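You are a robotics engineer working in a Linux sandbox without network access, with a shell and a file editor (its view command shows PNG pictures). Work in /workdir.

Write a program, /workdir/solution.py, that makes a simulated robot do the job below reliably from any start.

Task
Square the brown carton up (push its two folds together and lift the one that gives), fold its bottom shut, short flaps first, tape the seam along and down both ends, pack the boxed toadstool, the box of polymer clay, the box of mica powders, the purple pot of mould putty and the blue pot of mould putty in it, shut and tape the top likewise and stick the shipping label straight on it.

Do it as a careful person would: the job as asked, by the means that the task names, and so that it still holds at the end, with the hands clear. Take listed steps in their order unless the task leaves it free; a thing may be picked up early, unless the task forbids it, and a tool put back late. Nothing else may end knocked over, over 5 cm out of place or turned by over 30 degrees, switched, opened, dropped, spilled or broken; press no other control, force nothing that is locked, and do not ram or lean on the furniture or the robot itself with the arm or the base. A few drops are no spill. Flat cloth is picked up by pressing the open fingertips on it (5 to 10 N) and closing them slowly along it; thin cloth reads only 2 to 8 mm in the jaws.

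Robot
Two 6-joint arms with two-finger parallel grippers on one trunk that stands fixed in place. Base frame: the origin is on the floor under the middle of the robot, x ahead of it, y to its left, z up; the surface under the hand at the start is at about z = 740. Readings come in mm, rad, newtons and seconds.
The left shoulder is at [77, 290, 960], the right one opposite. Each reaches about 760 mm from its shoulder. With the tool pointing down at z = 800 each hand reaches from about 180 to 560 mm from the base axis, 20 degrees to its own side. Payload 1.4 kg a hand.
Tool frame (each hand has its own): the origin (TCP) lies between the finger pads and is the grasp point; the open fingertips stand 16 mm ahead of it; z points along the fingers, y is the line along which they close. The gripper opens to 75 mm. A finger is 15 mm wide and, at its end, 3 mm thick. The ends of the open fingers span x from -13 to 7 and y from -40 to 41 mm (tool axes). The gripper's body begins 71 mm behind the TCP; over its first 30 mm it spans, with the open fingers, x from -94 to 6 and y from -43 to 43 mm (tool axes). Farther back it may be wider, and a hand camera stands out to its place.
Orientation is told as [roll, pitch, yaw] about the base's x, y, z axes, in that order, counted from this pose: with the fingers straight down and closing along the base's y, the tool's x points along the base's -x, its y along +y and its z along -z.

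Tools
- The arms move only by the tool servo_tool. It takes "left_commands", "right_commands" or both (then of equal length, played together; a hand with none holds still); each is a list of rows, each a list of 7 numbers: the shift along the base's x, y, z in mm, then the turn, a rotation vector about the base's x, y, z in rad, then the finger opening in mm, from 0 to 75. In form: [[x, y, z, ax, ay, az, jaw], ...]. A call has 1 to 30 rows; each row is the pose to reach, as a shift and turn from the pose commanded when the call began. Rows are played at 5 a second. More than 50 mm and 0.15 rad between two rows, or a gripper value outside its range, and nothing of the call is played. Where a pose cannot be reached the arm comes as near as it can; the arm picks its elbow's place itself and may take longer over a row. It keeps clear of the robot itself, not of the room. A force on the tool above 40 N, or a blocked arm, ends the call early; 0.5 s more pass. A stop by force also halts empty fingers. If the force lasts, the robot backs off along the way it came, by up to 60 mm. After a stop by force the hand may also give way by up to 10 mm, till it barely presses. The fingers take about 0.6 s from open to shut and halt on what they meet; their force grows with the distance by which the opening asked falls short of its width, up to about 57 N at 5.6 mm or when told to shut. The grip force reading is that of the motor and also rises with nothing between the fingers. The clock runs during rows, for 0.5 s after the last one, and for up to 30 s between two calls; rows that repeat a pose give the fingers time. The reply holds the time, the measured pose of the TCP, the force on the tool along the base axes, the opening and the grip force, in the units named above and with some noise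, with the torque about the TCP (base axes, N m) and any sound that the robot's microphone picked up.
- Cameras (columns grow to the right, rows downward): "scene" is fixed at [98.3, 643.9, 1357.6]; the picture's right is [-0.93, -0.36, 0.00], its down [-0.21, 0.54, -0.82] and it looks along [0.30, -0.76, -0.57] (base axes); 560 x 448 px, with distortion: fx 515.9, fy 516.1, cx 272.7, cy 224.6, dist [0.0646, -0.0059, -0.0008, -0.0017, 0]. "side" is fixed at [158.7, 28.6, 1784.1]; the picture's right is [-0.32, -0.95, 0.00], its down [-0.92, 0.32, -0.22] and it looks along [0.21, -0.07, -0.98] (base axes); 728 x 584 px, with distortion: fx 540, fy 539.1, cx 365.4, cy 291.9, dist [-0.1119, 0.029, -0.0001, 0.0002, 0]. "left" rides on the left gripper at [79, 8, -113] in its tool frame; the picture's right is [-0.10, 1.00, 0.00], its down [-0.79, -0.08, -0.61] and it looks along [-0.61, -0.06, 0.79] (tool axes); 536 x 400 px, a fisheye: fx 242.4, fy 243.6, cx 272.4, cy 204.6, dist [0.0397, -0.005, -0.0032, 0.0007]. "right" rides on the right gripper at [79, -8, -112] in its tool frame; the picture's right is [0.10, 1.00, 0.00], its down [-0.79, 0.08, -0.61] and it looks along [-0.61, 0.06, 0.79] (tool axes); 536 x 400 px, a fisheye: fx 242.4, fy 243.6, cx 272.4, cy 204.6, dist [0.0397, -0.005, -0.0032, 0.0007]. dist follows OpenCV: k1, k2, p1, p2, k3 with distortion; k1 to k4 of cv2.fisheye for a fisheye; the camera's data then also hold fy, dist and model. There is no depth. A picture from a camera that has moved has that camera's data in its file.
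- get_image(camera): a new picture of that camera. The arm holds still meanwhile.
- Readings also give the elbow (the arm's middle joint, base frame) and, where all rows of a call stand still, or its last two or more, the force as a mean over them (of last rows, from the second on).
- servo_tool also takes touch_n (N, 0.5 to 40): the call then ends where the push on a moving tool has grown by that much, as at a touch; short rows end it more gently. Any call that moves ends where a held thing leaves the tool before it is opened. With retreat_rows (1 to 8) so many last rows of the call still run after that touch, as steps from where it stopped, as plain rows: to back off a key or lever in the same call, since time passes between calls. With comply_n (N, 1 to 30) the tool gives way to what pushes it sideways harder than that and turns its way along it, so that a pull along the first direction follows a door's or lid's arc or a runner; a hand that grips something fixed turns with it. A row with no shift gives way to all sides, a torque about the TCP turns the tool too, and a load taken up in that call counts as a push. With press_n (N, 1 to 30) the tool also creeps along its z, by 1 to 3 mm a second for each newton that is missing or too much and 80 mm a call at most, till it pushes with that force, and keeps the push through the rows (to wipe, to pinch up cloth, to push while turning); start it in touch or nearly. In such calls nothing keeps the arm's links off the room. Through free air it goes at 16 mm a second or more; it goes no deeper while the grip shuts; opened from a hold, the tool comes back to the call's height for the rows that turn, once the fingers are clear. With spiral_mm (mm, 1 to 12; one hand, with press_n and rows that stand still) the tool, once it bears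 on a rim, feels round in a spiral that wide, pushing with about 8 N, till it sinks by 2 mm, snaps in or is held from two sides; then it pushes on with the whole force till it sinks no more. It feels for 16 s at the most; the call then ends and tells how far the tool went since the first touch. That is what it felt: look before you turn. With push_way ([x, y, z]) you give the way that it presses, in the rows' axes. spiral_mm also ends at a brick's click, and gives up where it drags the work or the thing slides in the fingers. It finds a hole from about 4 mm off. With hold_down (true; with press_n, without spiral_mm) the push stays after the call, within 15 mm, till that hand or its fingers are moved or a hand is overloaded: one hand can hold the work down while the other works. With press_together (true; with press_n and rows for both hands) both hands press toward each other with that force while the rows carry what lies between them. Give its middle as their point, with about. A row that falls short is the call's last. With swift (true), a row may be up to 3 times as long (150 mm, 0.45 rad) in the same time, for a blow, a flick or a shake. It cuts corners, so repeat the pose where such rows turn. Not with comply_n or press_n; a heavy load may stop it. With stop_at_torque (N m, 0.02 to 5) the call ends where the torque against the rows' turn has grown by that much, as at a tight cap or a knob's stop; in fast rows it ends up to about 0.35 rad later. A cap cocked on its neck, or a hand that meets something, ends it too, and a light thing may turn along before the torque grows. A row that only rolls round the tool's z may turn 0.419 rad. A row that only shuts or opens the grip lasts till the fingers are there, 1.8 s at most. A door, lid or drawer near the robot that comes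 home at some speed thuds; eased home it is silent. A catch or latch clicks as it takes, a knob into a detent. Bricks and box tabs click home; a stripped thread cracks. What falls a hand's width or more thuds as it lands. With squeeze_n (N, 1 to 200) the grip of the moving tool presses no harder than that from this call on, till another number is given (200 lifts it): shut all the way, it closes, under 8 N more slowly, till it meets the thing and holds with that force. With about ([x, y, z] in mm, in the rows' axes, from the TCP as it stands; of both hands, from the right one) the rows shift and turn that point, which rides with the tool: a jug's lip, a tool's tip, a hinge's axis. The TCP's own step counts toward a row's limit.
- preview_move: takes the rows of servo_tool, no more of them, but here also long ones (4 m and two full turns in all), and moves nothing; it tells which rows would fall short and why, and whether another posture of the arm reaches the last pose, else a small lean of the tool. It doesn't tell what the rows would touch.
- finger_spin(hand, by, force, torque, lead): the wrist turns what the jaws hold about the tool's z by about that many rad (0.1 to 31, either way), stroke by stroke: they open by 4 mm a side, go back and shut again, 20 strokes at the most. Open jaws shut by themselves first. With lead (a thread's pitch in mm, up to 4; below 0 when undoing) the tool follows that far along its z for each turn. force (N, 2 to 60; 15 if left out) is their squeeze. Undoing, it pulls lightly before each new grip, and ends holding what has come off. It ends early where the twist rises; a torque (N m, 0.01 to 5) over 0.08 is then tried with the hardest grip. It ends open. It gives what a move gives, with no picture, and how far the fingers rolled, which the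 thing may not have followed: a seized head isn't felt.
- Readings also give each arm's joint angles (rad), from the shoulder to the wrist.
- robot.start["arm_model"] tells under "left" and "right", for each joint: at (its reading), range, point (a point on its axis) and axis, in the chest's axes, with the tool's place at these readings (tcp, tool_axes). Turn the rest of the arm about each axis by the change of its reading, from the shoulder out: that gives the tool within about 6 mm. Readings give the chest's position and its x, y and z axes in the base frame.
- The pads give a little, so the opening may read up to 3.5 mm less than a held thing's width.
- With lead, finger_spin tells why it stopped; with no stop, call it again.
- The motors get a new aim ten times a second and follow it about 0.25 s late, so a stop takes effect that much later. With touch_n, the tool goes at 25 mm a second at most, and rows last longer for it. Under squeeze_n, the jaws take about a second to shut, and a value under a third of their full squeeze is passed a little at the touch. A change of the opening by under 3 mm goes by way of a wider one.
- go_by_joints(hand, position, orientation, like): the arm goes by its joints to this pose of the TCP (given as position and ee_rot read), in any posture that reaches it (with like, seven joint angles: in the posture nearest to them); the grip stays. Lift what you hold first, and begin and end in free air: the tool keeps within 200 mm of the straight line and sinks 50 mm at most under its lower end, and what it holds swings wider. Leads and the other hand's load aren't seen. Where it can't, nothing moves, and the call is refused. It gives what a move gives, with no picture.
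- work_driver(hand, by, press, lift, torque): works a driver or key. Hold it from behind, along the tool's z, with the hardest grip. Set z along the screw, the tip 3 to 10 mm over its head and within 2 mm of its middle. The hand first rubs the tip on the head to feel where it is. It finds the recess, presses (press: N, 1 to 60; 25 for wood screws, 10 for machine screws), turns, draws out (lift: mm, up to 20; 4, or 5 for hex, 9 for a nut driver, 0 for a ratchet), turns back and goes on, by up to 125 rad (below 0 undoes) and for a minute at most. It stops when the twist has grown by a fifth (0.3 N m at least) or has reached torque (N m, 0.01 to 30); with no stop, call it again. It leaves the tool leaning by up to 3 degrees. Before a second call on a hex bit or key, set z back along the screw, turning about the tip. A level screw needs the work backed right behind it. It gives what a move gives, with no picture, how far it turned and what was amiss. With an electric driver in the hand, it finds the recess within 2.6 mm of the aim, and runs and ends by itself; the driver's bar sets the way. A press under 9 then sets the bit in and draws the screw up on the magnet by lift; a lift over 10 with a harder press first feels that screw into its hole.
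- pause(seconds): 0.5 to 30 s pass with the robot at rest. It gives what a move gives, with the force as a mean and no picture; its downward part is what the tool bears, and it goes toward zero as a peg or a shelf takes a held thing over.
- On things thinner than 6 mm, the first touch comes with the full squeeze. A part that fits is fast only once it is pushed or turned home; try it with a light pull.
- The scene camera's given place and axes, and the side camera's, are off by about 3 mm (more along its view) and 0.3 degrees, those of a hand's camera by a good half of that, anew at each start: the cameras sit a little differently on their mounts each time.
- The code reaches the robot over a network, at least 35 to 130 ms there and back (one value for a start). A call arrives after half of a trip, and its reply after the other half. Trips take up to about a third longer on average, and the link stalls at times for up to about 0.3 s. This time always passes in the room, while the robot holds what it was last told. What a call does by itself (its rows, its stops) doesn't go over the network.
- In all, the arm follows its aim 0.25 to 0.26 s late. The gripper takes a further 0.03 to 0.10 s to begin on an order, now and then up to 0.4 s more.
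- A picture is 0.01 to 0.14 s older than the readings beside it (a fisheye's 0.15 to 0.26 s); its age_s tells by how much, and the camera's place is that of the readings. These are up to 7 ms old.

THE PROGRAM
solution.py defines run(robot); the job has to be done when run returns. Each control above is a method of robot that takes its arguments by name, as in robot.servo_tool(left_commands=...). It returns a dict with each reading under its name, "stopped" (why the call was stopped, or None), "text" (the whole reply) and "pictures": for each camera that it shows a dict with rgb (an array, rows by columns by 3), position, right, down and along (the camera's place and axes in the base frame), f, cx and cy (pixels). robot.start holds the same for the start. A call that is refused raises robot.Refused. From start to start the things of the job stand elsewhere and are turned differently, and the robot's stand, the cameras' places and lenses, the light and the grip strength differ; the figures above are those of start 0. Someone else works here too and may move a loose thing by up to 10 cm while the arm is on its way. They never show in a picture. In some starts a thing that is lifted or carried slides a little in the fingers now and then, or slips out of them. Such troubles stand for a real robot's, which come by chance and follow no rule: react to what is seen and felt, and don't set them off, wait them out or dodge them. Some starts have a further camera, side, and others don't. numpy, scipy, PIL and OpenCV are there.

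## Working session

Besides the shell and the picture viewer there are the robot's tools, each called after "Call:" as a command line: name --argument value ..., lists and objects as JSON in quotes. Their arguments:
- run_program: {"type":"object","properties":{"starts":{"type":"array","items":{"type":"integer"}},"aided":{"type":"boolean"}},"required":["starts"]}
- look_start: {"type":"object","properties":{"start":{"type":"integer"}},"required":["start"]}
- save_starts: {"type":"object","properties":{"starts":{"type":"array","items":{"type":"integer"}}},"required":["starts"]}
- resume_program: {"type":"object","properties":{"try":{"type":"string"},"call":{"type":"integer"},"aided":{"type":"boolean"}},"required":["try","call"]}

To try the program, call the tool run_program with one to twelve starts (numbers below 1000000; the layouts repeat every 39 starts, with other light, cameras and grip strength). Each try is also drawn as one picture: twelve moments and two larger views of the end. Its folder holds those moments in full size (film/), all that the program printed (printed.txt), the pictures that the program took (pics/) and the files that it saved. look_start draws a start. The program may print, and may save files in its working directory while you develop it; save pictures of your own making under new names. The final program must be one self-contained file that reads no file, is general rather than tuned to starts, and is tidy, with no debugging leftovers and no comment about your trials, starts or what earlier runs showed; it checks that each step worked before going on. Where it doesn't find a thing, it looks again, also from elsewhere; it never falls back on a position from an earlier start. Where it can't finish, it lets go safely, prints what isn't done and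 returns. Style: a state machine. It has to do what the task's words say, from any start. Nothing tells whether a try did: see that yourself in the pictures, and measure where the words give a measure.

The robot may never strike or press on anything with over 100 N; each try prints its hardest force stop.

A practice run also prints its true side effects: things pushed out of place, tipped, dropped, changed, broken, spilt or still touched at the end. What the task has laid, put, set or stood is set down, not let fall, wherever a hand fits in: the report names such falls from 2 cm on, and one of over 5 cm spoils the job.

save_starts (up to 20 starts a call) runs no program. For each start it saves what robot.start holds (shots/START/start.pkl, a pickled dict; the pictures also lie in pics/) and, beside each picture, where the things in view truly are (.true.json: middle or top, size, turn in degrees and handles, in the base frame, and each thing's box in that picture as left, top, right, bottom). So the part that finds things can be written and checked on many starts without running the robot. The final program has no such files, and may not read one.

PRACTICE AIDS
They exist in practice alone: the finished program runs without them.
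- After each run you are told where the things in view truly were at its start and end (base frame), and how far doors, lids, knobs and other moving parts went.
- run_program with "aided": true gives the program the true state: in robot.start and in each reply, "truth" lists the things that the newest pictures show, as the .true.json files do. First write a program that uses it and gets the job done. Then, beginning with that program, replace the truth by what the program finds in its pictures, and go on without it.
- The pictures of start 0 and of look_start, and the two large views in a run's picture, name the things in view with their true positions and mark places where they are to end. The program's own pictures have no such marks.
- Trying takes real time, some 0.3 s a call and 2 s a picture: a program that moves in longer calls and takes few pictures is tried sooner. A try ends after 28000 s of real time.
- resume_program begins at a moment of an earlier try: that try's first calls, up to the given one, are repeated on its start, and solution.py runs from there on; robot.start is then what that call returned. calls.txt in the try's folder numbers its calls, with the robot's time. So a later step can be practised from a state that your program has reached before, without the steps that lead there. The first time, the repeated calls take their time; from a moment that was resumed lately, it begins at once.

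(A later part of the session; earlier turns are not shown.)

```bash
cd /workdir && sed -n 583,985p src/50_job.py
```

```text
                raise Trouble("the near flap does not give")
        left.steer(PAD)

    def press_long_flaps(self):
        """Sets a fingertip of the left hand on each long flap, presses them flat and keeps them so."""
        carton, left = self.carton, self.left
        top, t, n = carton.frame()
        slopes = cos(np.clip(vec(carton.far, carton.near), 38, 53))
        height = min(60 * slopes.mean(), 64 * slopes.min())
        way = []
        for share in np.linspace(1, 0, 5):
            far, near = 77 + 2 * share - height * np.sqrt(slopes ** -2 - share ** 2)
            way.append((top + 16 * t + (far - near) / 2 * n + (share * height + 4) * Z, None, far + near, 9.5 * (share - 1) * Z))
        left.steer(TIP)
        choices, above = closing_along(n, 3), way[0][0] + 30 * Z
        R = self.choose(left, [above, way[-1][0]], choices, 34, (), carton.body(), liking=firmness(choices))
        self.go(left, above, R, 75)
        self.confirm(carton, self.right)
        self.rig.move({left: way + jaws(way[-1][2] - 15) + jaws(way[-1][2])}, speed=35)
        snap(self, "pressed")  # DEBUG
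        self.carton = self.confirm(carton.shut(), self.right)
        if min(self.carton.far, self.carton.near) < 62 or left.lag()[2] < -12:
            raise Trouble("the long flaps do not lie flat")
        self.carton = self.carton.shut()
        return self.tape

    # ------------------------------------------------------------ carrying

    def take(self, arm, thing, p, R):
        """Grips the gun or an item at a point, from above, and lifts it."""
        point, axes = (p - thing.origin) @ thing.axes, thing.axes.T @ R
        arm.steer(PAD)
        self.go(arm, p + 55 * Z, R, min(75, thing.width + thing.leeway))
        thing = self.confirm(thing, arm)
        self.note(thing)
        self.rig.squeeze = thing.squeeze
        self.rig.move({arm: [(thing.at(point), thing.axes @ axes), ()] + 2 * jaws(0)}, speed=55)
        check_grip(arm, thing.name, thing.width - 7, thing.width + 7)
        arm.carry(thing, point, axes)
        self.rig.move({arm: [(arm.p + 55 * Z,)]}, speed=60)

    def lay(self, arm, goal, p=None, R=None):
        """Sets down what a hand carries, with the grip at a point or else as it was taken."""
        move, inside = self.rig.move, goal.level > TABLE
        if p is None:
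            p, R = goal.at(arm.load.point), goal.axes @ arm.load.axes
        heights = (195, 110, 50) if inside else (55,)
        arm.steer(PAD)
        self.go(arm, p + heights[0] * Z, R, 0, speed=150)
        check_grip(arm, goal.name, 8, 75)
        if inside:
            self.confirm(self.carton, self.rig.other(arm))
            before = arm.load
            if self.see_load(arm, arm) and norm(rotvec(arm.load.axes.T @ before.axes)) < 0.25:
                p = p + R @ (before.middle - arm.load.middle)
            elif self.first_time(f"the {goal.name} has slid"):
                raise Trouble(f"the {goal.name} has slid in the fingers")
        above = [(p + height * Z, R) for height in heights]
        for path, speed in ((above, 70), ([(p,), ()], 35)):
            move({arm: path}, speed)
            if inside and arm.lag()[2] < -14 and (speed == 70 or self.first_time(f"the {goal.name} sits high")):
                move({arm: above[::-1]}, 50)
                raise Trouble(f"something is in the way of the {goal.name}")
        snap(self, "put", (arm.side,))  # DEBUG
        arm.load = Load()
        self.note(goal)
        move({arm: jaws(min(75, arm.width + (11 if inside else goal.leeway))) + [(p + 30 * Z,)]}, speed=35)
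        move({arm: above[::-1]})

    # ------------------------------------------------------------ the tape gun

    def see_load(self, arm, *arms):
        """Measures how a thing has settled in the fingers; tells whether it is there."""
        load, arm.load = arm.load, arm.load._replace(balls=Load().balls)
        views = self.eyes.look(*arms)
        (p, R), arm.load = arm.pose(), load
        held = locate([arm.held()], views, [self.table, self.carton], 0.25, level=5, pitch=5, roll=5, x=5, y=5, heading=5)
        if held:
            print("  in hand", held.at(load.point) - p, np.degrees(rotvec(arm.held().axes.T @ held.axes)))  # DEBUG
            arm.carry(load.thing, (p - held.origin) @ held.axes, held.axes.T @ R)
        return bool(held)

    def park_gun(self):
        """Lays the gun out of the way, turned so that the wrist can take it as taping needs."""
        arm, flat = self.right, self.carton
        arm.steer(PAD)
        places = [Gun(*self.table.at(vec(ahead, -aside, 0))[:2], heading)
                  for ahead in range(80, 320, 20) for aside in (785, 810) for heading in range(0, 91, 5)]
        balls, axes = np.array([gun.at(Gun.balls[:, :3]) for gun in places]), np.array([gun.axes for gun in places])
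        strokes = np.array([gun.at(Gun.GRIP + np.outer((0, 55), Z)) for gun in places])
        score = np.min([gaps(balls, Gun.balls[:, 3], self.around(self.gun) + flat.blocks()).min(-1) / 50,
                        *[arm.rate(strokes, axes[:, None] @ grip, 65, self.trunk() + self.around(self.gun)) / 0.6
                          for grip in (PLAIN_GRIP, TAPING_GRIP)]], 0)
        best = (np.minimum(score, 1) - norm(balls - self.gun.at(Gun.balls[:, :3])).mean(-1) / 1000).argmax()
        print("  park %.2f" % score[best], show(self.gun), show(places[best]))  # DEBUG
        self.take(arm, self.gun, self.gun.at(Gun.GRIP), self.gun.axes @ PLAIN_GRIP)
        self.gun_home = self.gun_home or self.gun
        self.lay_gun(places[best])
        self.parked = True
        return self.inspect

    def lay_gun(self, goal):
        self.lay(self.right, goal)
        self.gun = self.confirm(goal, self.right)

    def return_gun(self):
        gun, home = self.gun, self.gun_home
        if home and not gun.close_to(home):
            self.take(self.right, gun, gun.at(Gun.GRIP), gun.axes @ PLAIN_GRIP)
            self.lay_gun(home)
        return self.finish

    def tape(self):
        """Rolls one strip up one end, along the seam and down the other end, while the left hand steadies the carton."""
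        carton, left, right, move = self.carton, self.left, self.right, self.rig.move
        top, t, n = carton.frame()
        self.take(right, self.gun, self.gun.at(Gun.GRIP), self.gun.axes @ TAPING_GRIP)
        move({right: [(right.p + 40 * Z,)]})

        def roller(along, up, ahead=0.0, down=0.0):
            tilt = np.interp(along, (-60, 95, 130, 165), (85, 41, 41, 55))
            nose = -t * cos(tilt) - Z * sin(tilt)
            axes = np.column_stack([nose, np.cross(nose, n), -n])
            return top + along * t + up * Z, axes @ right.load.axes, None, ahead * t - down * Z

        def roll(*steps, speed=30):
            """Tells whether the roller got there and tape was heard to come off the roll."""
            self.rig.heard = ""
            move({right: [roller(*step) for step in steps], left: [pushing(-9.5 * Z - 0.4 * step[2] * t) for step in steps]}, speed)
            snap(self, "roll%d,%d,%d" % tuple(np.array([t, n, Z]) @ (right.pose()[0] - top)))  # DEBUG
            return "rip" in self.rig.heard and norm(right.lag()) < 18

        def passing(first, last):
            right.steer(PAD + (Gun.ROLLER - right.load.point) @ right.load.axes)
            return right.swept(roller(along, 13)[:2] for along in range(first, last + 1, 15))

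        left.steer(TIP)
        middle, choices = left.p if left.push.any() else top + 16 * t + 5 * Z, closing_along(n, 3)
        R = self.choose(left, [middle, middle + 30 * Z], choices, 34, (), carton.body(), passing(-120, -60), liking=firmness(choices))
        if not left.push.any():
            self.go(left, middle + 30 * Z, R, 34)
        move({left: [(middle, R), pushing(-9.5 * Z)]}, speed=40)
        self.go(right, *roller(-150, -60)[:2], 0, speed=150)
        right.steer(PAD)
        check_grip(right, "tape gun", 8, 75)
        if not self.see_load(right, right) and self.first_time(f"the tape gun has slid at {carton.roll}"):
            raise Trouble("the tape gun has slid in the fingers")
        right.steer(PAD + (Gun.ROLLER - right.load.point) @ right.load.axes)
        if not roll((-140, -62, 0), (-120, -62, 0), (-117, -62, 5), (-117, -62, 5), (-117, -6, 5, -0.7)):
            move({right: [roller(-165, 35)]}, speed=60)
            raise Trouble("the tape does not take")
        for climb in ([(-115, 4, 3, -0.5), (-108, 11, 1.3), (-98, 12, 0.7, 1.5)], [(-98, 16, 1.5, -0.3)] * 3, [(-98, 20, 2, -1)] * 3):
            roll(*climb, (-90, 13, 0.7, 6), (-60, 13, 0.7, 6))
            if norm(right.lag()) < 18:
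                break
        move({left: [pushing(NO_PUSH), (left.p + 30 * Z + 20 * t,)]})
        beside = top + 72 * t + 60 * n + 5 * Z
        R = self.choose(left, beside, ANY_WAY, 0, (), carton.body(), passing(-60, 135), liking=-0.5 * ANY_WAY[:, 2, 2])
        self.go(left, beside + 25 * Z, R, 0)
        move({left: [(beside,), pushing(-9.5 * Z)]}, speed=50)
        along = roll((10, 13, 0.6, 6), (85, 12, 0.5, 6), (97, 12, 0.5, 5), speed=40)
        roll((102, 11, 0.5, 4), (108, 10, 0.5, 1.5))
        for urge in (0.3, 1, 2, 3):
            roll((118, 4, urge, 0.7), (120, -8, urge, 0.4 + urge / 3))
            if right.pose()[0][2] < top[2] - 3:
                break
        depth = min(right.pose()[0][2] - top[2], -10)
        if roll((118, depth, -1, 1), (118, depth - 6, -5, 1), (118, -62, -5, 0.7)) and along:
            self.taped.add(carton.roll)
        move({right: [roller(124, -62), roller(135, -58)], left: [pushing(-9.5 * Z)]}, speed=60)
        move({left: [pushing(NO_PUSH), (left.p + 40 * Z + 30 * n,)]})
        self.go(left, *left.aside, 75)
        move({right: [roller(165, -30), roller(165, 50)]}, speed=60)
        self.lay_gun(self.gun)
        return self.inspect

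    def convey(self, goal, *way):
        """Takes the carton between two fingertips on its end walls, and leads them through places (carton, across, up)."""
        start, paths = self.carton, {}
        middles = np.array([carton.origin + across * carton.frame()[2] + up * Z for carton, across, up in way])
        turns = np.array([turn(Z, carton.heading - start.heading) for carton, *_ in way])
        swept = Block(BROWN, start.origin, (217, 320, 580), turn(Z, start.heading))
        for arm in self.rig.arms:
            outs = arm.sign * turns @ start.axes[:, 0]
            tips = middles + 112 * outs
            arm.steer(TIP)
            R = self.choose(arm, tips, ANY_WAY, 0, turns=turns,
                            liking=arm.rate(tips[:1], ANY_WAY[:, None], 0, (), [swept]) - 0.6 * ANY_WAY[:, 2, 2])
            self.go(arm, tips[0] + 23 * outs[0], R, 0)
            pushes = -4 * outs + len(self.contents) * (0.4 * Z - 0.6 * outs)
            paths[arm] = [(tips[0],), *[(p, M @ R, None, push) for p, M, push in zip(tips, turns, pushes)],
                          (), pushing(NO_PUSH), (tips[-1] + 30 * outs[-1],)]
        self.confirm(start, *self.rig.arms)
        self.rig.move(paths, speed=30)
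        self.carton = goal
        return self.inspect

    def place_carton(self):
        """Brings the carton back to where the hands can work on it."""
        start, goal = self.carton, self.sited(self.carton)
        up = start.middle[2] - TABLE + 15
        return self.convey(goal, (start, 0, up), (start, 0, up + 8), (goal, 0, up + 8), (goal, 0, up))

    def turn_over(self):
        """Lifts the carton from below and beside its middle so that it rolls over, and rolls it upright on the table."""
        start = self.carton
        goal = self.sited(Carton(roll=UPRIGHT, corner=start.corner))
        return self.convey(goal, (start, -35, 85), (start, -25, 110), (start, -10, 135), *[(start, -10, 160)] * 6,
                           (goal, -70, 160), (goal, -70, 136), (goal, -20, 130), (goal, 15, 112), (goal, 25, 88))

    # ------------------------------------------------------------ packing

    def flare_flaps(self):
        """Pulls opposite flaps apart, which makes room for a hand between them."""
        for pair in ((FAR, NEAR), (LEFT, RIGHT)):
            carton, paths, others = self.carton, {}, None
            self.stand_back(self.left)
            for arm, k in zip((self.right, self.left), pair[::-1]):
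                arm.steer(TIP)
                aside = 35 * arm.sign * carton.axes[:, 0] * (k in (FAR, NEAR))
                (first, _), (touch, _), (last, out) = (carton.on_flap(k, a, 56, -7) for a in (getattr(carton, k) + 18, getattr(carton, k), -30))
                stroke = np.array([first + 35 * Z, first, last]) + aside
                R = self.choose(arm, stroke, ANY_WAY, 0, (), carton.with_flap(k, -45).looks(), others, liking=-ANY_WAY[:, 2, 2])
                others = all_of(arm.balls(arm.angles(p, R), 0) for p in stroke)
                self.go(arm, stroke[0], R, 0)
                paths[arm] = [(stroke[1],), (touch + aside,), (stroke[2], None, None, 4 * out), (), (),
                              (stroke[1], None, None, NO_PUSH), (stroke[0],)]
            self.confirm(carton, *self.rig.arms)
            self.rig.move(paths, speed=40)
            self.carton = carton.with_flap(pair[0], -14).with_flap(pair[1], -14)
        return self.inspect

    def plan_slots(self):
        """Places along and across the carton, in the order of packing."""
        clay, toadstool, mica = sorted((item for item in self.items if not item.round), key=lambda item: item.size[0])
        pots = sorted((item for item in self.items if item.round), key=lambda item: norm(item.top - self.right.base))
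        return {clay.name: (-66, 33), toadstool.name: (-61, -32), mica.name: (45, -26),
                pots[0].name: (70, 34), pots[1].name: (5, 35)}

    def grips(self, arm, item, taking, but=None):
        """For each of HOLDS on an item, the best pose of a hand and its rating."""
        inside = item.level > TABLE
        blocks = self.carton.looks() + ([b for thing in self.packed for b in thing.blocks()] if inside else self.room(but) + self.trunk(15)[:1])
        offs = (0,) if item.round else (-14, -7, 0, 7, 14) if taking else (-4, 0, 4)
        yaws = [a + b for a in (0, 180) for b in ((0,) if not item.round else range(-20, 21, 5) if inside else range(0, 180, 15))]
        yaw, off, side = np.radians([(item.heading + a, b, c) for a in yaws for b in offs for c in (-15, -8, 0, 8, 15)]).T
        axes = about(2, yaw + off) @ about(0, side) @ about(1, -np.radians(HOLDS[:, :1])) @ DOWN
        points = item.top - 10 * Z + HOLDS[:, 1:, None] * (0 if item.round else item.size[0]) * about(2, yaw)[:, :, 0]
        strokes = points.reshape(-1, 1, 3) + np.outer((0, 35, 70, 110) if inside else (0, 55), Z)
        other = self.rig.other(arm)
        score = arm.rate(strokes, axes.reshape(-1, 1, 3, 3), item.width + (7 if inside else 20), blocks, (),
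                         None if inside else [part[-9:] for part in other.balls(other.angles(*other.aside))]).reshape(len(HOLDS), -1)
        score = np.minimum(score + 0.2 * inside, 0.9) - (0.3 if inside else 1) * abs(side) - abs(off) - arm.shortfall(points, axes) / 30
        best = np.arange(len(HOLDS)), score.argmax(1)
        return score[best], list(zip(points[best], axes[best]))

    def transfer_plan(self, arm, takes, puts):
        """The best pair of grips to take an item and to set it down; it may be tilted a little in between."""
        tilt, shift = np.moveaxis(abs(HOLDS[:, None] - HOLDS), -1, 0)
        score = (np.minimum.outer(takes[0], puts[0]) + 0.2 * np.add.outer(takes[0], puts[0])) / 1.4 - (tilt / 22) ** 2 - 50 * shift
        i, j = np.unravel_index(score.argmax(), score.shape)
        return Transfer(score[i, j], arm, takes[1][i], puts[1][j])

    def free_spots(self, item, arm):
        """Free places on the table for an item, the handiest for an arm first."""
        x, y = np.mgrid[200:640:15, -380:380:15].reshape(2, -1)
        spots = np.column_stack([x, y, np.full(x.shape, TABLE + 20)])
        free = gaps(spots, 0, self.around(item) + self.carton.blocks())
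        good = (free > item.size[0] / 2 + 30) & (self.table.margin(spots) > 45)
        spots, cost = spots[good], (abs(norm((spots - arm.base)[:, :2]) - 400) - 2 * np.minimum(free, 110))[good]
        cost += 3 * np.maximum(norm((spots - self.rig.other(arm).base)[:, :2]) - 580, 0)
        for _ in range(8):
            if len(spots):
                spot = spots[cost.argmin()]
                spots, cost = (part[norm(spots - spot) > 50] for part in (spots, cost))
                for a in (0,) if item.round else (0, -45, 45, 90):
                    yield replace(item, x=spot[0], y=spot[1], heading=bearing(spot - arm.base) + a)

    def way_in(self, item, slot):
        """Where to put an item next and how: into its slot, or else where a hand can take it anew for that."""
        arms = self.rig.arms
        takes, puts = ({arm: self.grips(arm, thing, thing is item, item) for arm in arms} for thing in (item, slot))
        best = max((self.transfer_plan(arm, takes[arm], puts[arm]) for arm in arms), key=lambda plan: plan.score)
        packer, goal, worth = max(arms, key=lambda arm: puts[arm][0].max()), slot, best.score + 0.25
        for spot in self.free_spots(item, packer):
            if worth > min(0.55, puts[packer][0].max()):
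                break
            second = self.transfer_plan(packer, self.grips(packer, spot, True, item), puts[packer])
            for arm in arms:
                if min(second.score, takes[arm][0].max()) > worth:
                    first = self.transfer_plan(arm, takes[arm], self.grips(arm, spot, False, item))
                    if min(first.score, second.score) > worth:
                        best, goal, worth = first, spot, min(first.score, second.score)
        if worth < -0.5:
            raise Trouble(f"no grip takes the {item.name} into the carton")
        return best, goal

    def pack(self):
        """Puts the next item into its slot, or else to where it can be taken for that."""
        item = next(item for name in self.slots for item in self.items if item.name == name)
        (along, across), (top, t, n) = self.slots[item.name], self.carton.frame()
        x, y, _ = top + along * t + across * n
        plan, goal = self.way_in(item, replace(item, x=x, y=y, heading=self.carton.heading, level=TABLE + 8))
        print(item.name, plan.arm.side, "%.2f" % plan.score, goal.top, plan.take[1][:, 2], plan.put[1][:, 2])  # DEBUG
        self.take(plan.arm, item, *plan.take)
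        self.lay(plan.arm, goal, *plan.put)
        self.note(self.see(goal, self.eyes.look(plan.arm), 0.4) or goal)
        return self.inspect

    # ------------------------------------------------------------ the label

    def label_goals(self):
        """The label lengthwise on the far top flap, as the leaflet shows it, either way round."""
        top, _, n = self.carton.frame()
        x, y, level = top + 32 * n + 2 * Z
        return [Label(x, y, self.carton.heading + angle, level) for angle in (180, 0)]

    def label_hold(self, goal, others=None, lean=0.0):
        """The pose in which the left hand holds the label down."""
        self.left.steer(TIP)
        _, t, n = self.carton.frame()
        p = goal.at(28 * X) + 12 * n
        return p, self.choose(self.left, [p, p + 30 * Z], ANY_WAY, 0, (), self.carton.body(), others,
                              liking=-ANY_WAY[:, :, 2] @ (0.6 * n + 0.5 * Z + lean * t))

    def rate_laying(self, goal, points, axes):
        """Rates pinches on the label, given in its frame, for laying it down and sliding off it."""
        strokes = goal.at(points[:, None] + [(30, 0, 100), (0, 0, 6), (-30, 0, 14)])
        axes = goal.axes @ turn(Y, LABEL_DIP) @ axes[:, None]
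        holders = [self.left.balls(self.left.angles(*self.label_hold(goal, lean=lean)), 0) for lean in (-0.7, 0, 0.7)]
        sliding = [self.right.rate(strokes[:, 1:], axes, 8, self.room(), self.carton.body(), holder) for holder in holders]
        return np.minimum(self.right.rate(strokes[:, :1], axes, 0, self.room()), np.max(sliding, 0))

    def take_label(self):
        """Pinches the label's free end and peels it off the printer."""
        arm = self.right
        printer = self.printer = self.find(self.printer)
        label = Label(printer.x, printer.y, printer.heading, TABLE + 75)
        yaw, pitch, side = np.mgrid[-75:76:5, 5:30:4, -1:2:2].reshape(3, -1)
        axes, hanging = (np.array([tool_axes(turn(Z, a) @ turn(Y, b) @ X, y=s * Z) for a, b, s in zip(yaw, slope, side)])
                         for slope in (pitch, 0 * pitch))
        depth = -47 + 3 * min(self.visits["take_label"], 3) + pitch / 12 - 3 * abs(sin(yaw))
        points = np.column_stack([depth, -14 * sin(yaw), 0 * yaw])
        strokes = label.at(np.stack([points - 45 * axes[:, :, 2] * (1, 1, 0), points, points + 80 * Z], 1))
        arm.steer(TIP)
        score = np.minimum(arm.rate(strokes, label.axes @ axes[:, None], 50, self.room(printer) + self.carton.blocks()),
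                           np.max([self.rate_laying(goal, points, hanging) for goal in self.label_goals()], 0))
        best = (np.minimum(score, 0.7) - abs(yaw) / 200 - abs(pitch - 20) / 100).argmax()
        print("  label %.2f" % score[best], yaw[best], pitch[best], side[best])  # DEBUG
        self.stand_back(self.left)
        self.go(arm, strokes[best, 0], label.axes @ axes[best], 50)
        p = strokes[best, 1] + self.confirm(printer, arm).origin - printer.origin
        self.rig.move({arm: [(p,), ()] + jaws(0) + [(p + 90 * Z,)]}, speed=35)
        snap(self, "peeled", ("right", "scene"))  # DEBUG
        arm.carry(label, points[best], hanging[best])
        return self.lay_label

    def lay_label(self):
        """Lets the label's far end down first, and holds it with a fingertip while the fingers slide off the near end."""
        left, right, move = self.left, self.right, self.rig.move
        right.steer(TIP)
        goal = max(self.label_goals(), key=lambda goal: self.rate_laying(goal, right.load.point[None], right.load.axes[None]))
        u, dipped = goal.axes[:, 0], goal.axes @ turn(Y, LABEL_DIP)
        self.go(right, goal.at(right.load.point) + 30 * u + 105 * Z, dipped @ right.load.axes, 0, speed=150)
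        if not self.see_load(right, left, right):
            right.load = Load()
            raise Trouble("the label is not in the fingers")
        end = goal.at(right.load.point * (1, 1, 0)) + 5 * Z
        move({right: [(end + (98 - 98 * cos(a)) * u + 98 * sin(a) * Z, dipped @ right.load.axes)
                      for a in np.linspace(LABEL_DIP, 0, 5)]}, speed=30)
        snap(self, "laid", ("right", "scene"))  # DEBUG
        self.label, right.load = goal, Load()
        off = end - 30 * u + 8 * Z
        p, R = self.label_hold(goal, right.swept([(end, right.R), (off, right.R)]))
        self.go(left, p + 30 * Z, R, 0)
        move({left: [(p + 2 * Z,), pushing(-6 * Z)]}, speed=40)
        move({right: jaws(8) + [(off,)]}, speed=20)
        move({left: [pushing(NO_PUSH), (p + 30 * Z,)]})
        snap(self, "out", ("right", "scene"))  # DEBUG
        return self.inspect

    def smooth_label(self):
        """Rubs the label down from its middle to both ends, with two fingertips side by side."""
        label = self.see(self.label, self.eyes.look(*self.rig.arms))
        if not label:
            self.label = None
            raise Trouble("the label is not on the carton")
        self.label, arm, choices = label, self.right, closing_along(label.axes[:, 1], 3)
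        arm.steer(TIP)
        ends = label.at(np.outer((50, -50), X) + 2 * Z)
        R = self.choose(arm, ends, choices, 50, (), self.carton.body(), liking=-choices[:, 2, 2])
        self.go(arm, label.at(30 * Z), R, 16)
        for jaw in (16, 52):
            for end in ends:
                rubs = [(p, None, None, -force * Z) for p in np.linspace(ends.mean(0), end, 4) for force in (2.5, 8, 8, 2.5)]
                self.rig.move({arm: [(label.at(15 * Z), None, jaw), *rubs, pushing(NO_PUSH), (end + 15 * Z,)]}, speed=30)
        snap(self, "rubbed")  # DEBUG
        self.smoothed = True
        return self.inspect


def run(robot):
    Job(robot).run()
```

```bash
cd /workdir && sed -n 345,583p src/50_job.py
```

```text
        """Raises the right fold while the left hand stops the other, and bends the walls past square so that they stay."""
        carton, left, right, move = self.carton, self.left, self.right, self.rig.move
        flat, corner = carton.flattened(), carton.corner
        t = flat.axes[:, 0]
        n = np.cross(t, Z)
        far_edge = flat.origin + 127 * n + 10 * Z + np.outer(range(-30, 191, 20), t)
        shift = max((-50 * t + away * n for away in np.linspace(np.clip(375 - flat.x, 0, 70), 0, 8)),
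                    key=lambda shift: min(12, gaps(far_edge + shift, 0, self.around()).min()))
        stop = 187 * t + 3.5 * Z
        strokes = {left: np.array([stop + 6 * Z, stop + shift + 15 * Z]),
                   right: np.array([flat.fold(corner) + 11 * Z - 8 * t, flat.fold(60), flat.fold(90) + shift, flat.fold(135) + shift])}
        leans = np.mgrid[20:36:5, 0:41:5].reshape(2, -1).T
        choices = {arm: np.array([turn(t, -back) @ tool_axes(-arm.sign * t * sin(out) - Z * cos(out),
                                                             x=-0.25 * arm.sign * t * (back > 0) - n) for out, back in leans])
                   for arm in strokes}
        c = max((flat.origin + aside * n for aside in (0, -18, 18, -35, 35)), key=lambda c: min(
            0.4, *[arm.rate(c + strokes[arm], choices[arm][:, None], 0, self.room()).max() for arm in strokes]))
        for arm, height in zip(strokes, CREASE_HEIGHTS[(self.visits["square"] - 1) % len(CREASE_HEIGHTS)]):
            R = self.choose(arm, c + strokes[arm], choices[arm], 0, liking=(leans[:, 0] - leans[:, 1]) / 100)
            jaw = max(0, height / abs(R[2, 1]) - 6)
            arm.steer_upper_tip(R, jaw)
            self.go(arm, c + strokes[arm][0] + 50 * Z, R, jaw)
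        c = c + self.confirm(carton, left, right).flattened().origin - flat.origin
        move({left: [(c + stop + 8 * Z,)]})
        move({left: [(c + stop - 2 * Z, None, None, -6 * Z)]}, speed=15)
        pivot = self.lift_fold(flat, c, max(2, corner))

        def fold(angle, moved, down):
            ahead = (1.6 + down * cos(angle)) / sin(angle)
            return pivot + moved + flat.fold(angle), None, None, max(ahead, 1.2) * t - down * Z

        leaning = rot((math.asin(-left.R[:, 2] @ t) - math.radians(42)) * n) @ left.R
        stop = c + stop + 10 * Z
        move({left: [(stop, None, None, -2.6 * t), (stop - 50 * t,), (stop + shift,), (None, leaning, None, -1.8 * t)],
              right: [fold(80, NO_PUSH, 2), fold(84, -50 * t, 2), *[fold(a, shift, 2) for a in (88, 95, 103)], fold(108, shift, 4)]}, speed=40)
        snap(self, "shifted")  # DEBUG
        move({left: [(left.p + 22 * t + 15 * Z, None, None, NO_PUSH), (left.p + 45 * t + 60 * Z,), (left.p + 130 * t + 130 * Z,)]})
        move({right: [fold(a, shift, 4) for a in range(115, 137, 7)]}, speed=60)
        self.rig.wait(2)
        snap(self, "over")  # DEBUG
        move({right: [(pivot + shift + flat.fold(a), None, None, NO_PUSH) for a in range(125, 74, -10)]
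              + [(pivot + shift + flat.fold(75) + 40 * Z - 20 * t,)]}, speed=70)
        self.carton = replace(flat, x=flat.x + shift[0], y=flat.y + shift[1]).opened(84)
        return self.inspect

    def lift_fold(self, flat, c, begin):
        """Pushes the two folds together and lifts the right one; gives the carton's middle as the right hand feels it.

        The carton only gives if each fold is pushed at the height of its crease. So one finger of each hand stands on
        the table, and the jaws are opened till the tip of the other one is at that height."""
        left, right, move = self.left, self.right, self.rig.move
        t, first, on_table = flat.axes[:, 0], c + flat.fold(begin), begin < 6
        move({right: [(first - 8 * t + 8 * Z,)]})
        move({left: [(), pushing(-6 * Z - 2 * t), pushing(-6 * Z - 3 * t), pushing(-6 * Z - 4 * t)],
              right: [(first + along * t, None, None, (ahead * t - down * Z) * on_table)
                      for along, ahead, down in ((-8, 0, 2), (0, 2, 2), (4, 4.5, 2.5), (7, 8, 3.5))]}, speed=6)
        snap(self, "push")  # DEBUG
        pivot = c + right.pose()[0] - first
        steps = [(a, force if begin < 10 else min(force, 7))
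                 for a, force in ((10, 8), (12, 22), (14, 22), (22, 13), (35, 7), (50, 5), (63, 4), (77, 3)) if a > begin]
        for part in filter(None, (steps[:-2], steps[-2:])):
            move({left: [pushing(-6 * Z - 0.85 * force * t) for _, force in part],
                  right: [(pivot + flat.fold(a), None, None, force * t - a / 30 * Z) for a, force in part]}, speed=40)
            snap(self, "up")  # DEBUG
            if abs(right.lag() @ t) > 20:
                move({left: [pushing(-3 * Z)], right: [(first - 25 * t + 5 * Z, None, None, NO_PUSH)]}, speed=40)
                raise Trouble("the fold does not give")
        return pivot

    def lifts(self, poses):
        """How high the carton has to be raised in each pose to clear what stands around."""
        around = self.around()
        for pose in poses:
            corners = np.concatenate([wall.corners() for wall in pose.walls()])
            points = (corners[:, None] + corners) / 2
            yield next((h for h in range(14, 70, 8) if gaps(points + h * Z, 0, around).min() > 12), 70) * Z

    def stand_up(self):
        """Pinches the upper flap of the end that faces the robot and swings the carton onto its other end."""
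        start, arm, move = self.carton, self.left, self.rig.move
        goal = self.sited(replace(start, roll=start.roll + 90))
        poses, bends = start.on_the_way(goal, 7), np.linspace(30, 10, 7)
        turns = np.array([pose.axes @ turn(X, bend) for pose, bend in zip(poses, bends)])
        turns = turns @ turns[0].T
        pinch = np.array([pose.on_flap(FAR, -bend, 60)[0] + 15 * pose.axes[:, 0] for pose, bend in zip(poses, bends)])
        carried = pinch + list(self.lifts(poses))
        first, normal = start.on_flap(FAR, start.far - 8, 60)[0] + 15 * start.axes[:, 0], start.on_flap(FAR, -30, 0)[1]
        choices = closing_along(normal, 3)
        self.stand_back(self.right)
        arm.steer(PAD)
        R = self.choose(arm, [first, *carried[2:5:2], pinch[-1]], choices[choices[:, :, 2] @ start.up < -0.35], 20,
                        turns=turns[::2])
        self.go(arm, first + 20 * start.up - 30 * R[:, 2], R, 60)
        self.confirm(start, *self.rig.arms)
        move({arm: [(first,), (pinch[0], None, 20)] + jaws(0)}, speed=40)
        check_grip(arm, "flap", 1, 6)
        self.carton = goal
        move({arm: [(p, B @ R) for p, B in zip(carried, turns)]}, speed=70)
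        snap(self, "carried")  # DEBUG
        move({arm: [(pinch[-1] - 4 * Z,), ()] + jaws(50)
              + [(pinch[-1] + 50 * Z,)]}, speed=40)
        return self.inspect

    def pinch_flap(self, arm, k):
        """Takes hold of an open flap's upper edge, leaning away from the other hand."""
        carton = self.carton
        p, normal = carton.on_flap(k, getattr(carton, k), 60)
        own_side, choices = arm.sign * carton.axes[:, 0], closing_along(normal, 3)
        p, choices = p + 60 * own_side * (k == NEAR), choices[choices[:, 2, 2] < -0.5]
        arm.steer(PAD)
        R = self.choose(arm, [p, p + 45 * Z], choices, 20, [carton.flap(j) for j in SIDES if j != k],
                        liking=-choices[:, :, 2] @ (own_side + 0.3 * Z))
        self.go(arm, p + 45 * Z, R, 55)
        self.confirm(carton, *self.rig.arms)
        self.rig.move({arm: [(p,), ()] + jaws(0)}, speed=50)
        check_grip(arm, "flap", 1, 6)

    def push_flap(self, arm, k, steps):
        """Folds a flap with a fingertip, which pushes harder whenever it lags; the other hand pushes back.

        A step is the flap's angle, the fingertip's place and the axes of both hands. A level push shears the carton till
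        a short flap jams, so the push is kept steep, and a jam is eased by a pull outward."""
        holder, extra, rest = self.rig.other(arm), 0.0, getattr(self.carton, k)
        for angle, p, R, other in steps:
            ahead = -self.carton.on_flap(k, np.interp(angle, (0, 30, 60, 100, 136), (-10, 20, 68, 92, 126)), 0)[1]
            push = ahead * (np.clip(0.13 * (angle - rest), 0, 4.5) + extra)
            back = push * vec(-0.7, -0.7, 0) + holder.push * Z
            self.rig.move({arm: [(p, R, None, push)], holder: [(None, other, None, back)]}, speed=50)
            if k in (LEFT, RIGHT) and 55 < angle < 110 and arm.lag() @ ahead > 12:
                out = self.carton.side(k)[1]
                self.rig.move({arm: [pushing(2.5 * out - 5 * Z), (), pushing(push)],
                               holder: [pushing(holder.push * Z - out), (), pushing(back)]})
                HEARD.append("JAM")  # DEBUG
            extra = np.clip(extra + 0.08 * arm.lag() @ ahead, -2, 4) * (angle > rest + 10)
            flap_log(self, arm, self.carton, k, angle, norm(push))  # DEBUG

    def fold_short_flap(self):
        """Bends a short flap in so far that it stays nearly level.

        The other hand keeps the carton square by the opposite flap or, once that is folded, by the near one."""
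        carton, move = self.carton, self.rig.move
        arm, holder, k = (self.left, self.right, LEFT) if carton.left < 64 else (self.right, self.left, RIGHT)
        held, rest = RIGHT if k == LEFT and carton.right < 15 else NEAR, getattr(carton, k)
        self.stand_back(arm)
        self.pinch_flap(holder, held)

        def tip(angle):
            bent = carton.sheared(np.interp(angle, (0, 25), (carton.corner, 89)), held).with_flap(k, angle)
            aside = np.interp(angle, (50, 100), (25, 0)) * (held == NEAR)
            return bent.on_flap(k, angle, np.interp(angle, (0, 35, 70, 136), (57, 58, 61, 56)), 6)[0] - aside * bent.across, bent

        axes = []
        for angle in (136, 75, 30, 0):
            p, bent = tip(angle)
            axes.insert(0, self.choose(arm, p, ANY_WAY, 0, (), bent.looks(), holder.balls(),
                                       liking=2 * likeness(ANY_WAY, axes[0]) if axes else 0))
        angles = np.linspace(min(rest, 40) - 22, 136, 12)
        axes = Slerp((angles[0], 55, 100, 136), Rotation.from_matrix(axes))(angles).as_matrix()
        self.go(arm, tip(angles[0])[0], axes[0], 0)
        move({holder: [pushing(-2 * Z)]})
        self.push_flap(arm, k, [(a, tip(a)[0], R, turn(Z, (tip(a)[1].corner - carton.corner) * (held == RIGHT)) @ holder.R)
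                                for a, R in zip(angles[1:], axes[1:])])
        snap(self, "bent")  # DEBUG
        move({arm: [(tip(a)[0], R, None, NO_PUSH) for a, R in zip(angles, axes) if a > 45][::-1], holder: [pushing(NO_PUSH)]}, speed=70)
        self.carton = tip(76)[1]
        self.stand_back(arm)
        move({holder: jaws(50) + [(holder.p + 45 * Z,)]})
        return self.inspect

    def fold_long_flaps(self):
        """Bends the long flaps down over the short ones; they spring back to the shape of a roof."""
        carton, left, right, move = self.carton, self.left, self.right, self.rig.move
        _, t, n = carton.frame()
        self.stand_back(left)
        if max(carton.far, carton.near) < 25:
            self.hold_short_flaps()

        def pinch(angle, down=0.0):
            return carton.on_flap(FAR, angle, 62)[0] + 93 * t, turn(-t, angle) @ grip, None, -down * Z

        left.steer(PAD)
        grip, choices = LEVEL, closing_along(n, 5)
        points, turns = (np.array([pinch(a)[i] for a in np.linspace(carton.far, 60, 5)]) for i in (0, 1))
        grip = self.choose(left, points, choices, 6, [carton.flap(NEAR, a) for a in (0, 20, 40, 60)], carton.body(),
                           right.balls(), turns, -0.5 * choices[:, :, 2] @ t)
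        p, R, *_ = pinch(carton.far)
        self.go(left, p - 45 * R[:, 2], R, 45)
        move({left: [(p,), ()] + jaws(0)}, speed=50)
        check_grip(left, "flap", 1, 6)
        move({left: [pinch(*step) for step in np.linspace((carton.far, 1), (60, 5), 5)[1:]]}, speed=50)
        if right.push.any():
            move({right: [(right.p + 45 * Z - 5 * n, None, None, NO_PUSH)]})
        snap(self, "far")  # DEBUG
        self.carton = replace(carton, left=88, right=88, far=60)
        self.plough_near_flap()
        move({right: [pushing(-13 * Z)], left: [pinch(33), *jaws(20), (pinch(33)[0] + 40 * t,)]}, speed=50)

        def tip(k, angle, gap=5):
            return carton.on_flap(k, angle, 60, gap)[0] + 65 * t * (k == FAR)

        self.carton = replace(carton.shut(), far=max(carton.far, 32))
        left.steer(TIP)
        angles, choices = np.linspace(self.carton.far - 10, 90, 6), closing_along(n)
        R = self.choose(left, [tip(FAR, a) for a in angles], choices, 0, (), carton.body(), right.balls(), liking=-choices[:, 2, 2])
        self.go(left, tip(FAR, angles[0]) + 25 * Z, R, 0)
        self.push_flap(left, FAR, [(a, tip(FAR, a), R, None) for a in angles])
        snap(self, "flat")  # DEBUG
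        for arm, k in ((left, FAR), (right, NEAR)):
            move({arm: [(tip(k, a, gap), None, None, NO_PUSH) for a, gap in ((85, 4), (60, 8), (52, 35))]})
        self.carton = replace(self.carton, far=52, near=52)
        return self.inspect

    def hold_short_flaps(self):
        """Holds both short flaps level with the right hand, for only then can a long flap pass over them."""
        carton, arm = self.carton, self.right
        between = carton.frame()[0] - 32 * carton.across - 13 * Z
        arm.steer(TIP)
        R = self.choose(arm, [between, between + 45 * Z], closing_along(carton.side(LEFT)[1], 3), 75,
                        [carton.flap(FAR, a) for a in (0, 20, 40)] + [carton.flap(NEAR)])
        self.go(arm, between + 45 * Z, R, 75)
        self.confirm(carton, self.left)
        self.rig.move({arm: [(between, None, None, -3 * Z)]}, speed=40)

    def plough_near_flap(self):
        """Runs the sloping side of the right fingers over the near flap, while the left hand pushes back on the far one."""
        carton, left, right = self.carton, self.left, self.right
        top, _, n = carton.frame()
        way = [(top + out * n + up * Z, None, None, ahead * np.interp(carton.near, (10, 45), (1, 0.3)) * n - down * Z)
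               for out, up, ahead, down in ((min(-112, 76 * sin(carton.near) - 102), 58, 0, 0), (-95, 58, 3, 1), (-80, 56, 6, 2),
                                            (-60, 53, 6, 3), (-35, 48, 5, 4), (-22, 30, 4, 6), (-20, 15, 2, 8), (-20, 3, 0, 10))]
        choices = np.array([tool_axes(-Z + lean * n, x=-n) for lean in (0.2, 0.3, 0.4, 0.5)])
        right.steer(TIP)
        self.go(right, way[0][0], self.choose(right, [step[0] for step in way], choices, 0, liking=-choices[:, :, 2] @ n), 0)
        left.steer(PAD + left.R.T @ (carton.on_flap(FAR, 0, 0)[0] - left.p))
        for part in (way[1:4], way[4:]):
            self.rig.move({right: part, left: [pushing(-4 * Z - (step[3] @ n) * n) for step in part]}, speed=50)
            snap(self, "near")  # DEBUG
            if right.lag() @ n > 32:
                raise Trouble("the near flap does not give")
```

```bash
cd /workdir && cat src/30_things.py; cat mk.sh f.sh p.sh sm.sh
```

```text
# ---------------------------------------------------------------- the things of the job

TABLE = 740.0
SIDES = LEFT, RIGHT, FAR, NEAR = "left", "right", "far", "near"
LYING, BOTTOM_UP, ON_ITS_BACK, UPRIGHT = 0, 90, 180, 270
DARK, TEAL, BROWN, ORANGE, YELLOW, RED, GREEN, BLUE, PURPLE, WHITE, UNSEEN = range(11)
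TRUNK = [(Block, (0, 0, 790), vec(334, 940, 200)), (Drum, (-57, 0, 1200), vec(80, 80, 700)),
         (Drum, (60, 300, 890), vec(140, 140, 200)), (Drum, (60, -300, 890), vec(140, 140, 200))]
STAND = Block(DARK, *TRUNK[0][1:])
UNEXPLORED = [Block(DARK, (600, 0, TABLE), (1000, 2000, 200))]


@dataclass(eq=False)
class Thing:
    """Something of known shape. PARTS lists its solids: kind, colour, middle, size and orientation in its own frame."""
    x: float = 0.0
    y: float = 0.0
    heading: float = 0.0
    level: float = TABLE
    pitch: float = 0.0
    roll: float = 0.0
    posture: np.ndarray = field(default_factory=LEVEL.copy)
    PARTS = ()
    name, squeeze = "", FULL_SQUEEZE

    @cached_property
    def axes(self):
        return turn(Z, self.heading) @ turn(Y, self.pitch) @ turn(X, self.roll) @ self.posture

    @property
    def origin(self):
        return vec(self.x, self.y, self.level)

    middle = origin

    def at(self, point):
        return self.origin + point @ self.axes.T

    def close_to(self, other):
        return norm(self.origin - other.origin) < 12 and cos(self.heading - other.heading) > cos(8)

    def riding(self, before, after):
        """Where it is when what it stands in has moved."""
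        angle = after.heading - before.heading
        x, y, _ = after.origin + turn(Z, angle) @ (self.origin - before.origin)
        return replace(self, x=x, y=y, heading=self.heading + angle)

    def solids(self, parts):
        axes = self.axes
        return [kind(colour, self.at(middle), size, axes @ own) for kind, colour, middle, size, own in parts]

    def looks(self):
        """The solids by which it is recognised."""
        return self.solids(self.PARTS)

    def blocks(self):
        """The solids that the arms keep clear of."""
        return self.looks()

    def bulk(self):
        """The solids by which it is searched for."""
        return self.looks()

    def postures(self):
        """The ways in which it may lie after a mishap, each with the turns to be tried."""
        return [(self, range(0, 360, 8))]


class Table(Thing):
    """The table top, from its front left corner on."""
    PARTS = [(Block, TEAL, (330, -440, -0.5), (660, 880, 1), LEVEL)]

    def blocks(self):
        return self.solids([(Block, TEAL, (500, -900, -100), (1000, 1800, 200), LEVEL)])

    def margin(self, points):
        """How far points lie within its edges."""
        ahead, left, _ = np.moveaxis((points - self.origin) @ self.axes, -1, 0)
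        return np.minimum(ahead, 440 - abs(left + 440))

    def bears(self, points):
        return self.margin(points) > 0


class Leaflet(Thing):
    """The instructions on their stand."""
    PARTS = [(Block, WHITE, (-29, 0, 132.5), (2, 420, 297), turn(Y, 27))]


class Printer(Thing):
    """The label printer, from the middle of the label on it; the label's free end points against the heading."""
    PARTS = [(Block, DARK, (30.6, 0, 36), (108, 118, 72), LEVEL), (Block, WHITE, (0, 0, 75), (115.5, 76.8, 0.5), LEVEL)]
    name = "label printer"

    def blocks(self):
        return self.solids([(Block, DARK, (26, 0, 37), (118, 120, 74), LEVEL)])


class Label(Thing):
    PARTS = [(Block, WHITE, (0, 0, 0), (115.5, 76.8, 0.5), LEVEL)]
    name, mass, balance = "label", 0.0, 0 * Z
    balls = np.array([(x, y, -10, 25) for x in (0, 40) for y in (-20, 20)], float)


@dataclass(eq=False)
class Carton(Thing):
    """The opened carton, with the angle between its walls and how far the four flaps at its upper end are folded in.
    Its axes point toward its left end, toward its bottom, and across."""
    corner: float = 90.0
    left: float = 0.0
    right: float = 0.0
    far: float = 0.0
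    near: float = 0.0
    name = "carton"

    @property
    def middle(self):
        below = 127 if self.roll < ON_ITS_BACK else 52.5
        return vec(self.x, self.y, TABLE + (75 * sin(self.corner) + 3.5) * abs(cos(self.roll)) + below * abs(sin(self.roll)))

    @property
    def up(self):
        """The direction toward the end that is worked on."""
        return self.axes[:, 1] * (1 if self.roll < ON_ITS_BACK else -1)

    @property
    def across(self):
        """The direction of the short walls."""
        return self.axes @ vec(-cos(self.corner), 0, sin(self.corner)) * (1 if self.roll < ON_ITS_BACK else -1)

    def frame(self):
        """The middle of the upper end, the direction toward the left end, and that toward the far side."""
        t = self.axes[:, 0]
        return self.middle + 50.5 * Z, t, np.cross(t, Z)

    def side(self, k):
        """A wall's middle, its outward normal and its width."""
        t, bottom, _ = self.axes.T
        offset, along, width = (107 * t, self.across, 154) if k in (LEFT, RIGHT) else (77 * self.across, t, 214)
        offset = offset if k in (LEFT, FAR) else -offset
        out = np.cross(along, bottom)
        return self.middle + offset, out * np.sign(out @ offset), width

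    def on_flap(self, k, angle, radius, gap=0.0):
        """A point on the middle line of an upper flap at that angle, and the flap's outward normal."""
        (middle, out, _), up = self.side(k), self.up
        normal = out * cos(angle) + up * sin(angle)
        hinge = middle + (47 if k in (LEFT, RIGHT) else 50.5) * up
        return hinge + radius * (up * cos(angle) - out * sin(angle)) + gap * normal, normal

    def walls(self):
        up, ends = self.up, (-127 if self.roll < ON_ITS_BACK else -50.5, 50.5)
        return [Block(BROWN, middle + np.mean(ends) * up, (4, np.ptp(ends), width),
                      np.column_stack([out, up, np.cross(out, up)])) for middle, out, width in map(self.side, SIDES)]

    def body(self):
        return self.walls() + [Block(BROWN, self.middle, (170, 101, 120), self.axes)]

    def flap(self, k, angle=None):
        middle, normal = self.on_flap(k, getattr(self, k) if angle is None else angle, 38)
        _, out, width = self.side(k)
        along = np.cross(self.up, out)
        return Block(BROWN, middle, (4, width - 6, 76), np.column_stack([normal, along, np.cross(normal, along)]))

    def looks(self):
        return self.walls() + [self.flap(k) for k in SIDES]

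    def blocks(self):
        return self.looks() + self.body()[4:]

    def bulk(self):
        low, high = -127 if self.roll < ON_ITS_BACK else -50.5, 50.5 + 76 * cos(max(self.far, self.near))
        return [Block(BROWN, self.middle + (low + high) / 2 * self.up + s * self.across,
                      (217, high - low, 53 * sin(self.corner)), self.axes) for s in (-52, 0, 52)]

    def postures(self):
        if self.roll == LYING:
            poses = [Flat(self.x, self.y, self.heading), *[replace(self, corner=a) for a in (25, 50, 78)]]
        elif self.roll == BOTTOM_UP:
            poses = [self, Carton(self.x, self.y, self.heading, corner=self.corner)]
        else:
            poses = [replace(self, roll=UPRIGHT), replace(self, roll=ON_ITS_BACK)]
        return [(pose, range(-90, 90, 6)) for pose in poses]

    def with_flap(self, k, angle):
        return replace(self, **{k: angle})

    def flattened(self):
        x, y, _ = self.at((75 * cos(self.corner) - 75) * X)
        return Flat(x, y, self.heading)

    def shut(self):
        return replace(self, **dict.fromkeys(SIDES, 90))

    def sheared(self, corner, held):
        """What it becomes when the angle between its walls changes while one wall stays."""
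        x, y, _ = self.middle + self.side(held)[0] - replace(self, corner=corner).side(held)[0]
        return replace(self, x=x, y=y, corner=corner)

    def on_the_way(self, goal, count):
        return [replace(self, **{name: getattr(self, name) * (1 - s) + getattr(goal, name) * s
                                 for name in ("x", "y", "heading", "roll")}) for s in np.linspace(0, 1, count)]


class Flat(Thing):
    """The carton as it lies flat."""
    PARTS = [(Block, BROWN, (along, 0, height), size, turn(Y, slope))
             for along, height, slope, width, length in ((75, 2.4, 0, 210, 252.4), (-75, 11.2, 0, 210, 252.4),
                                                         (105, 8.6, 2, 150, 245.2), (-105, 5.1, 2, 150, 245.2))
             for size in ((width, 101, 3.5), (width - 8, length, 3.5))]
    name, corner = "carton", 0

    def blocks(self):
        return self.solids([(Block, BROWN, (0, 0, 6), (362, 253, 12), LEVEL)])

    def postures(self):
        return self.opened(0).postures()

    def flattened(self):
        return self

    def fold(self, corner):
        """From its middle to its right fold, when that is raised."""
        return self.axes @ vec(-30 - 150 * cos(corner), 0, 3.5 + 150 * sin(corner))

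    def opened(self, corner):
        """What it becomes when its right fold is raised."""
        x, y, _ = self.at((75 - 75 * cos(corner)) * X)
        return Carton(x, y, self.heading, corner=corner)


class Gun(Thing):
    """The tape gun on its side. Its frame has the origin under the roll's middle, x along the handle toward the nose."""
    PARTS = [(Drum, ORANGE, (0, 0, 28.7), (108, 108, 48.5), LEVEL), (Drum, RED, (0, 0, 28.7), (75.7, 75.7, 51), LEVEL),
             (Block, RED, (-124, -27, 28), (128, 20.5, 29), LEVEL)]
    GRIP, ROLLER = vec(-92, -27, 26.7), vec(105, -60, 28)
    name, width, leeway, mass, balance = "tape gun", 22, 43, 0.45, vec(-19, -12, 29)
    balls = np.array([(105, -60, 29, 27), (65, -40, 29, 27), (0, 0, 29, 58), (-130, -27, 29, 20), (-178, -27, 29, 20)], float)

    def blocks(self):
        return self.solids(self.PARTS[::2] + [(Block, DARK, (75, -44, 29), (92, 26, 58), turn(Z, -28))])


@dataclass(eq=False)
class Item(Thing):
    """A thing to be packed."""
    name: str = ""
    colour: int = RED
    size: tuple = ()
    squeeze: float = FULL_SQUEEZE
    leeway, mass, balance = 24, 0.1, 20 * Z

    @property
    def width(self):
        return self.size[1]

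    @property
    def balls(self):
        return np.array([(0, 0, self.size[2] - 15, self.size[0] / 2)])

    @property
    def round(self):
        return self.size[0] == self.size[1]

    @property
    def top(self):
        return vec(self.x, self.y, self.level + self.size[2])

    def looks(self):
        middle = self.at(self.size[2] / 2 * Z)
        if self.colour in (BLUE, PURPLE):
            return [Drum(self.colour, middle, sorted(self.size)[::-1], self.axes @ turn(X, 0 if self.round else 90))]
        return [Block(self.colour, middle, self.size, self.axes)]

    def postures(self):
        low, wide, long = sorted(self.size)
        poses = [replace(self, size=size) for size in dict.fromkeys(((long, wide, low), (long, low, wide), (wide, low, long)))]
        return [(pose, (0,) if pose.round else range(0, 180, 10)) for pose in poses]


GOODS = [Item(name="box of polymer clay", colour=GREEN, size=(62, 54, 34)),
         Item(name="boxed toadstool", colour=RED, size=(72, 52, 42), squeeze=20),
         Item(name="box of mica powders", colour=YELLOW, size=(76, 36, 32)),
         Item(name="purple pot of mould putty", colour=PURPLE, size=(54, 54, 42)),
         Item(name="blue pot of mould putty", colour=BLUE, size=(54, 54, 42))]


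#!/bin/bash
# mk.sh [checkpoint.pkl]; env X=extra file, FIRST, LAST, N, CAMS, HYB=1, D=checkpoint for the dry run only
cd /workdir; cat src/*.py dev/debug.py $X > solution.py
echo "FIRST='$FIRST'; LAST='$LAST'; MAXREC=${R:-3}" >> solution.py
if [ -n "$CAMS" ]; then echo "CAMS='$CAMS'.split()" >> solution.py; fi
if [ -n "$1" ]; then echo "STATE='$(base64 -w0 $1)'" >> solution.py; fi
if [ -n "$1$D" ]; then python3 dev/dry.py ${D:-$1} 2>&1 | tail -${N:-3}; else python3 -c "import solution" && echo built; fi
#!/bin/bash
/workdir/lg.sh "$@" | sed -E 's/ guess / g/; s/ err \([-0-9,]*\)//; s/; *$//' | grep -v -E "tight|^[0-9]+ recover (clay|toad|pow|purple|blue).*[0-9]%* *$" | sed -E "s/\('(move|play|follow)', [0-9]+\),? ?//g; s/stopped in rstopped.*//" | cut -c1-${W:-190}
#!/bin/bash
# p.sh run cam from to : picture numbers
ls /workdir/runs/$1/pics/*_$2.png | sed 's/.*\///; s/_.*//' | sort -n | awk -v a=$3 -v b=$4 '$1>=a && $1<=b' | tr '\n' ' '; echo
#!/bin/bash
# one-paragraph summary of each log
for d in /workdir/runs/$1*; do echo "== ${d##*/}"; grep -E "^CK|^[a-z_]+: |^Not done|^The job|^survey|tight" $d/log.txt | grep -v "tight fold_long" | sed -E 's/^CK ([0-9]+) (fold_)?([a-zA-Z_]+) t=.*/\3@\1/; s/^([a-z_]+: .*)/[[\1]]/; s/_flaps?@/@/; s/press_long/press/; s/(Not done.{30}).*/\1/' | tr -s ' \n' ' ' | cut -c1-1500; echo; done
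```

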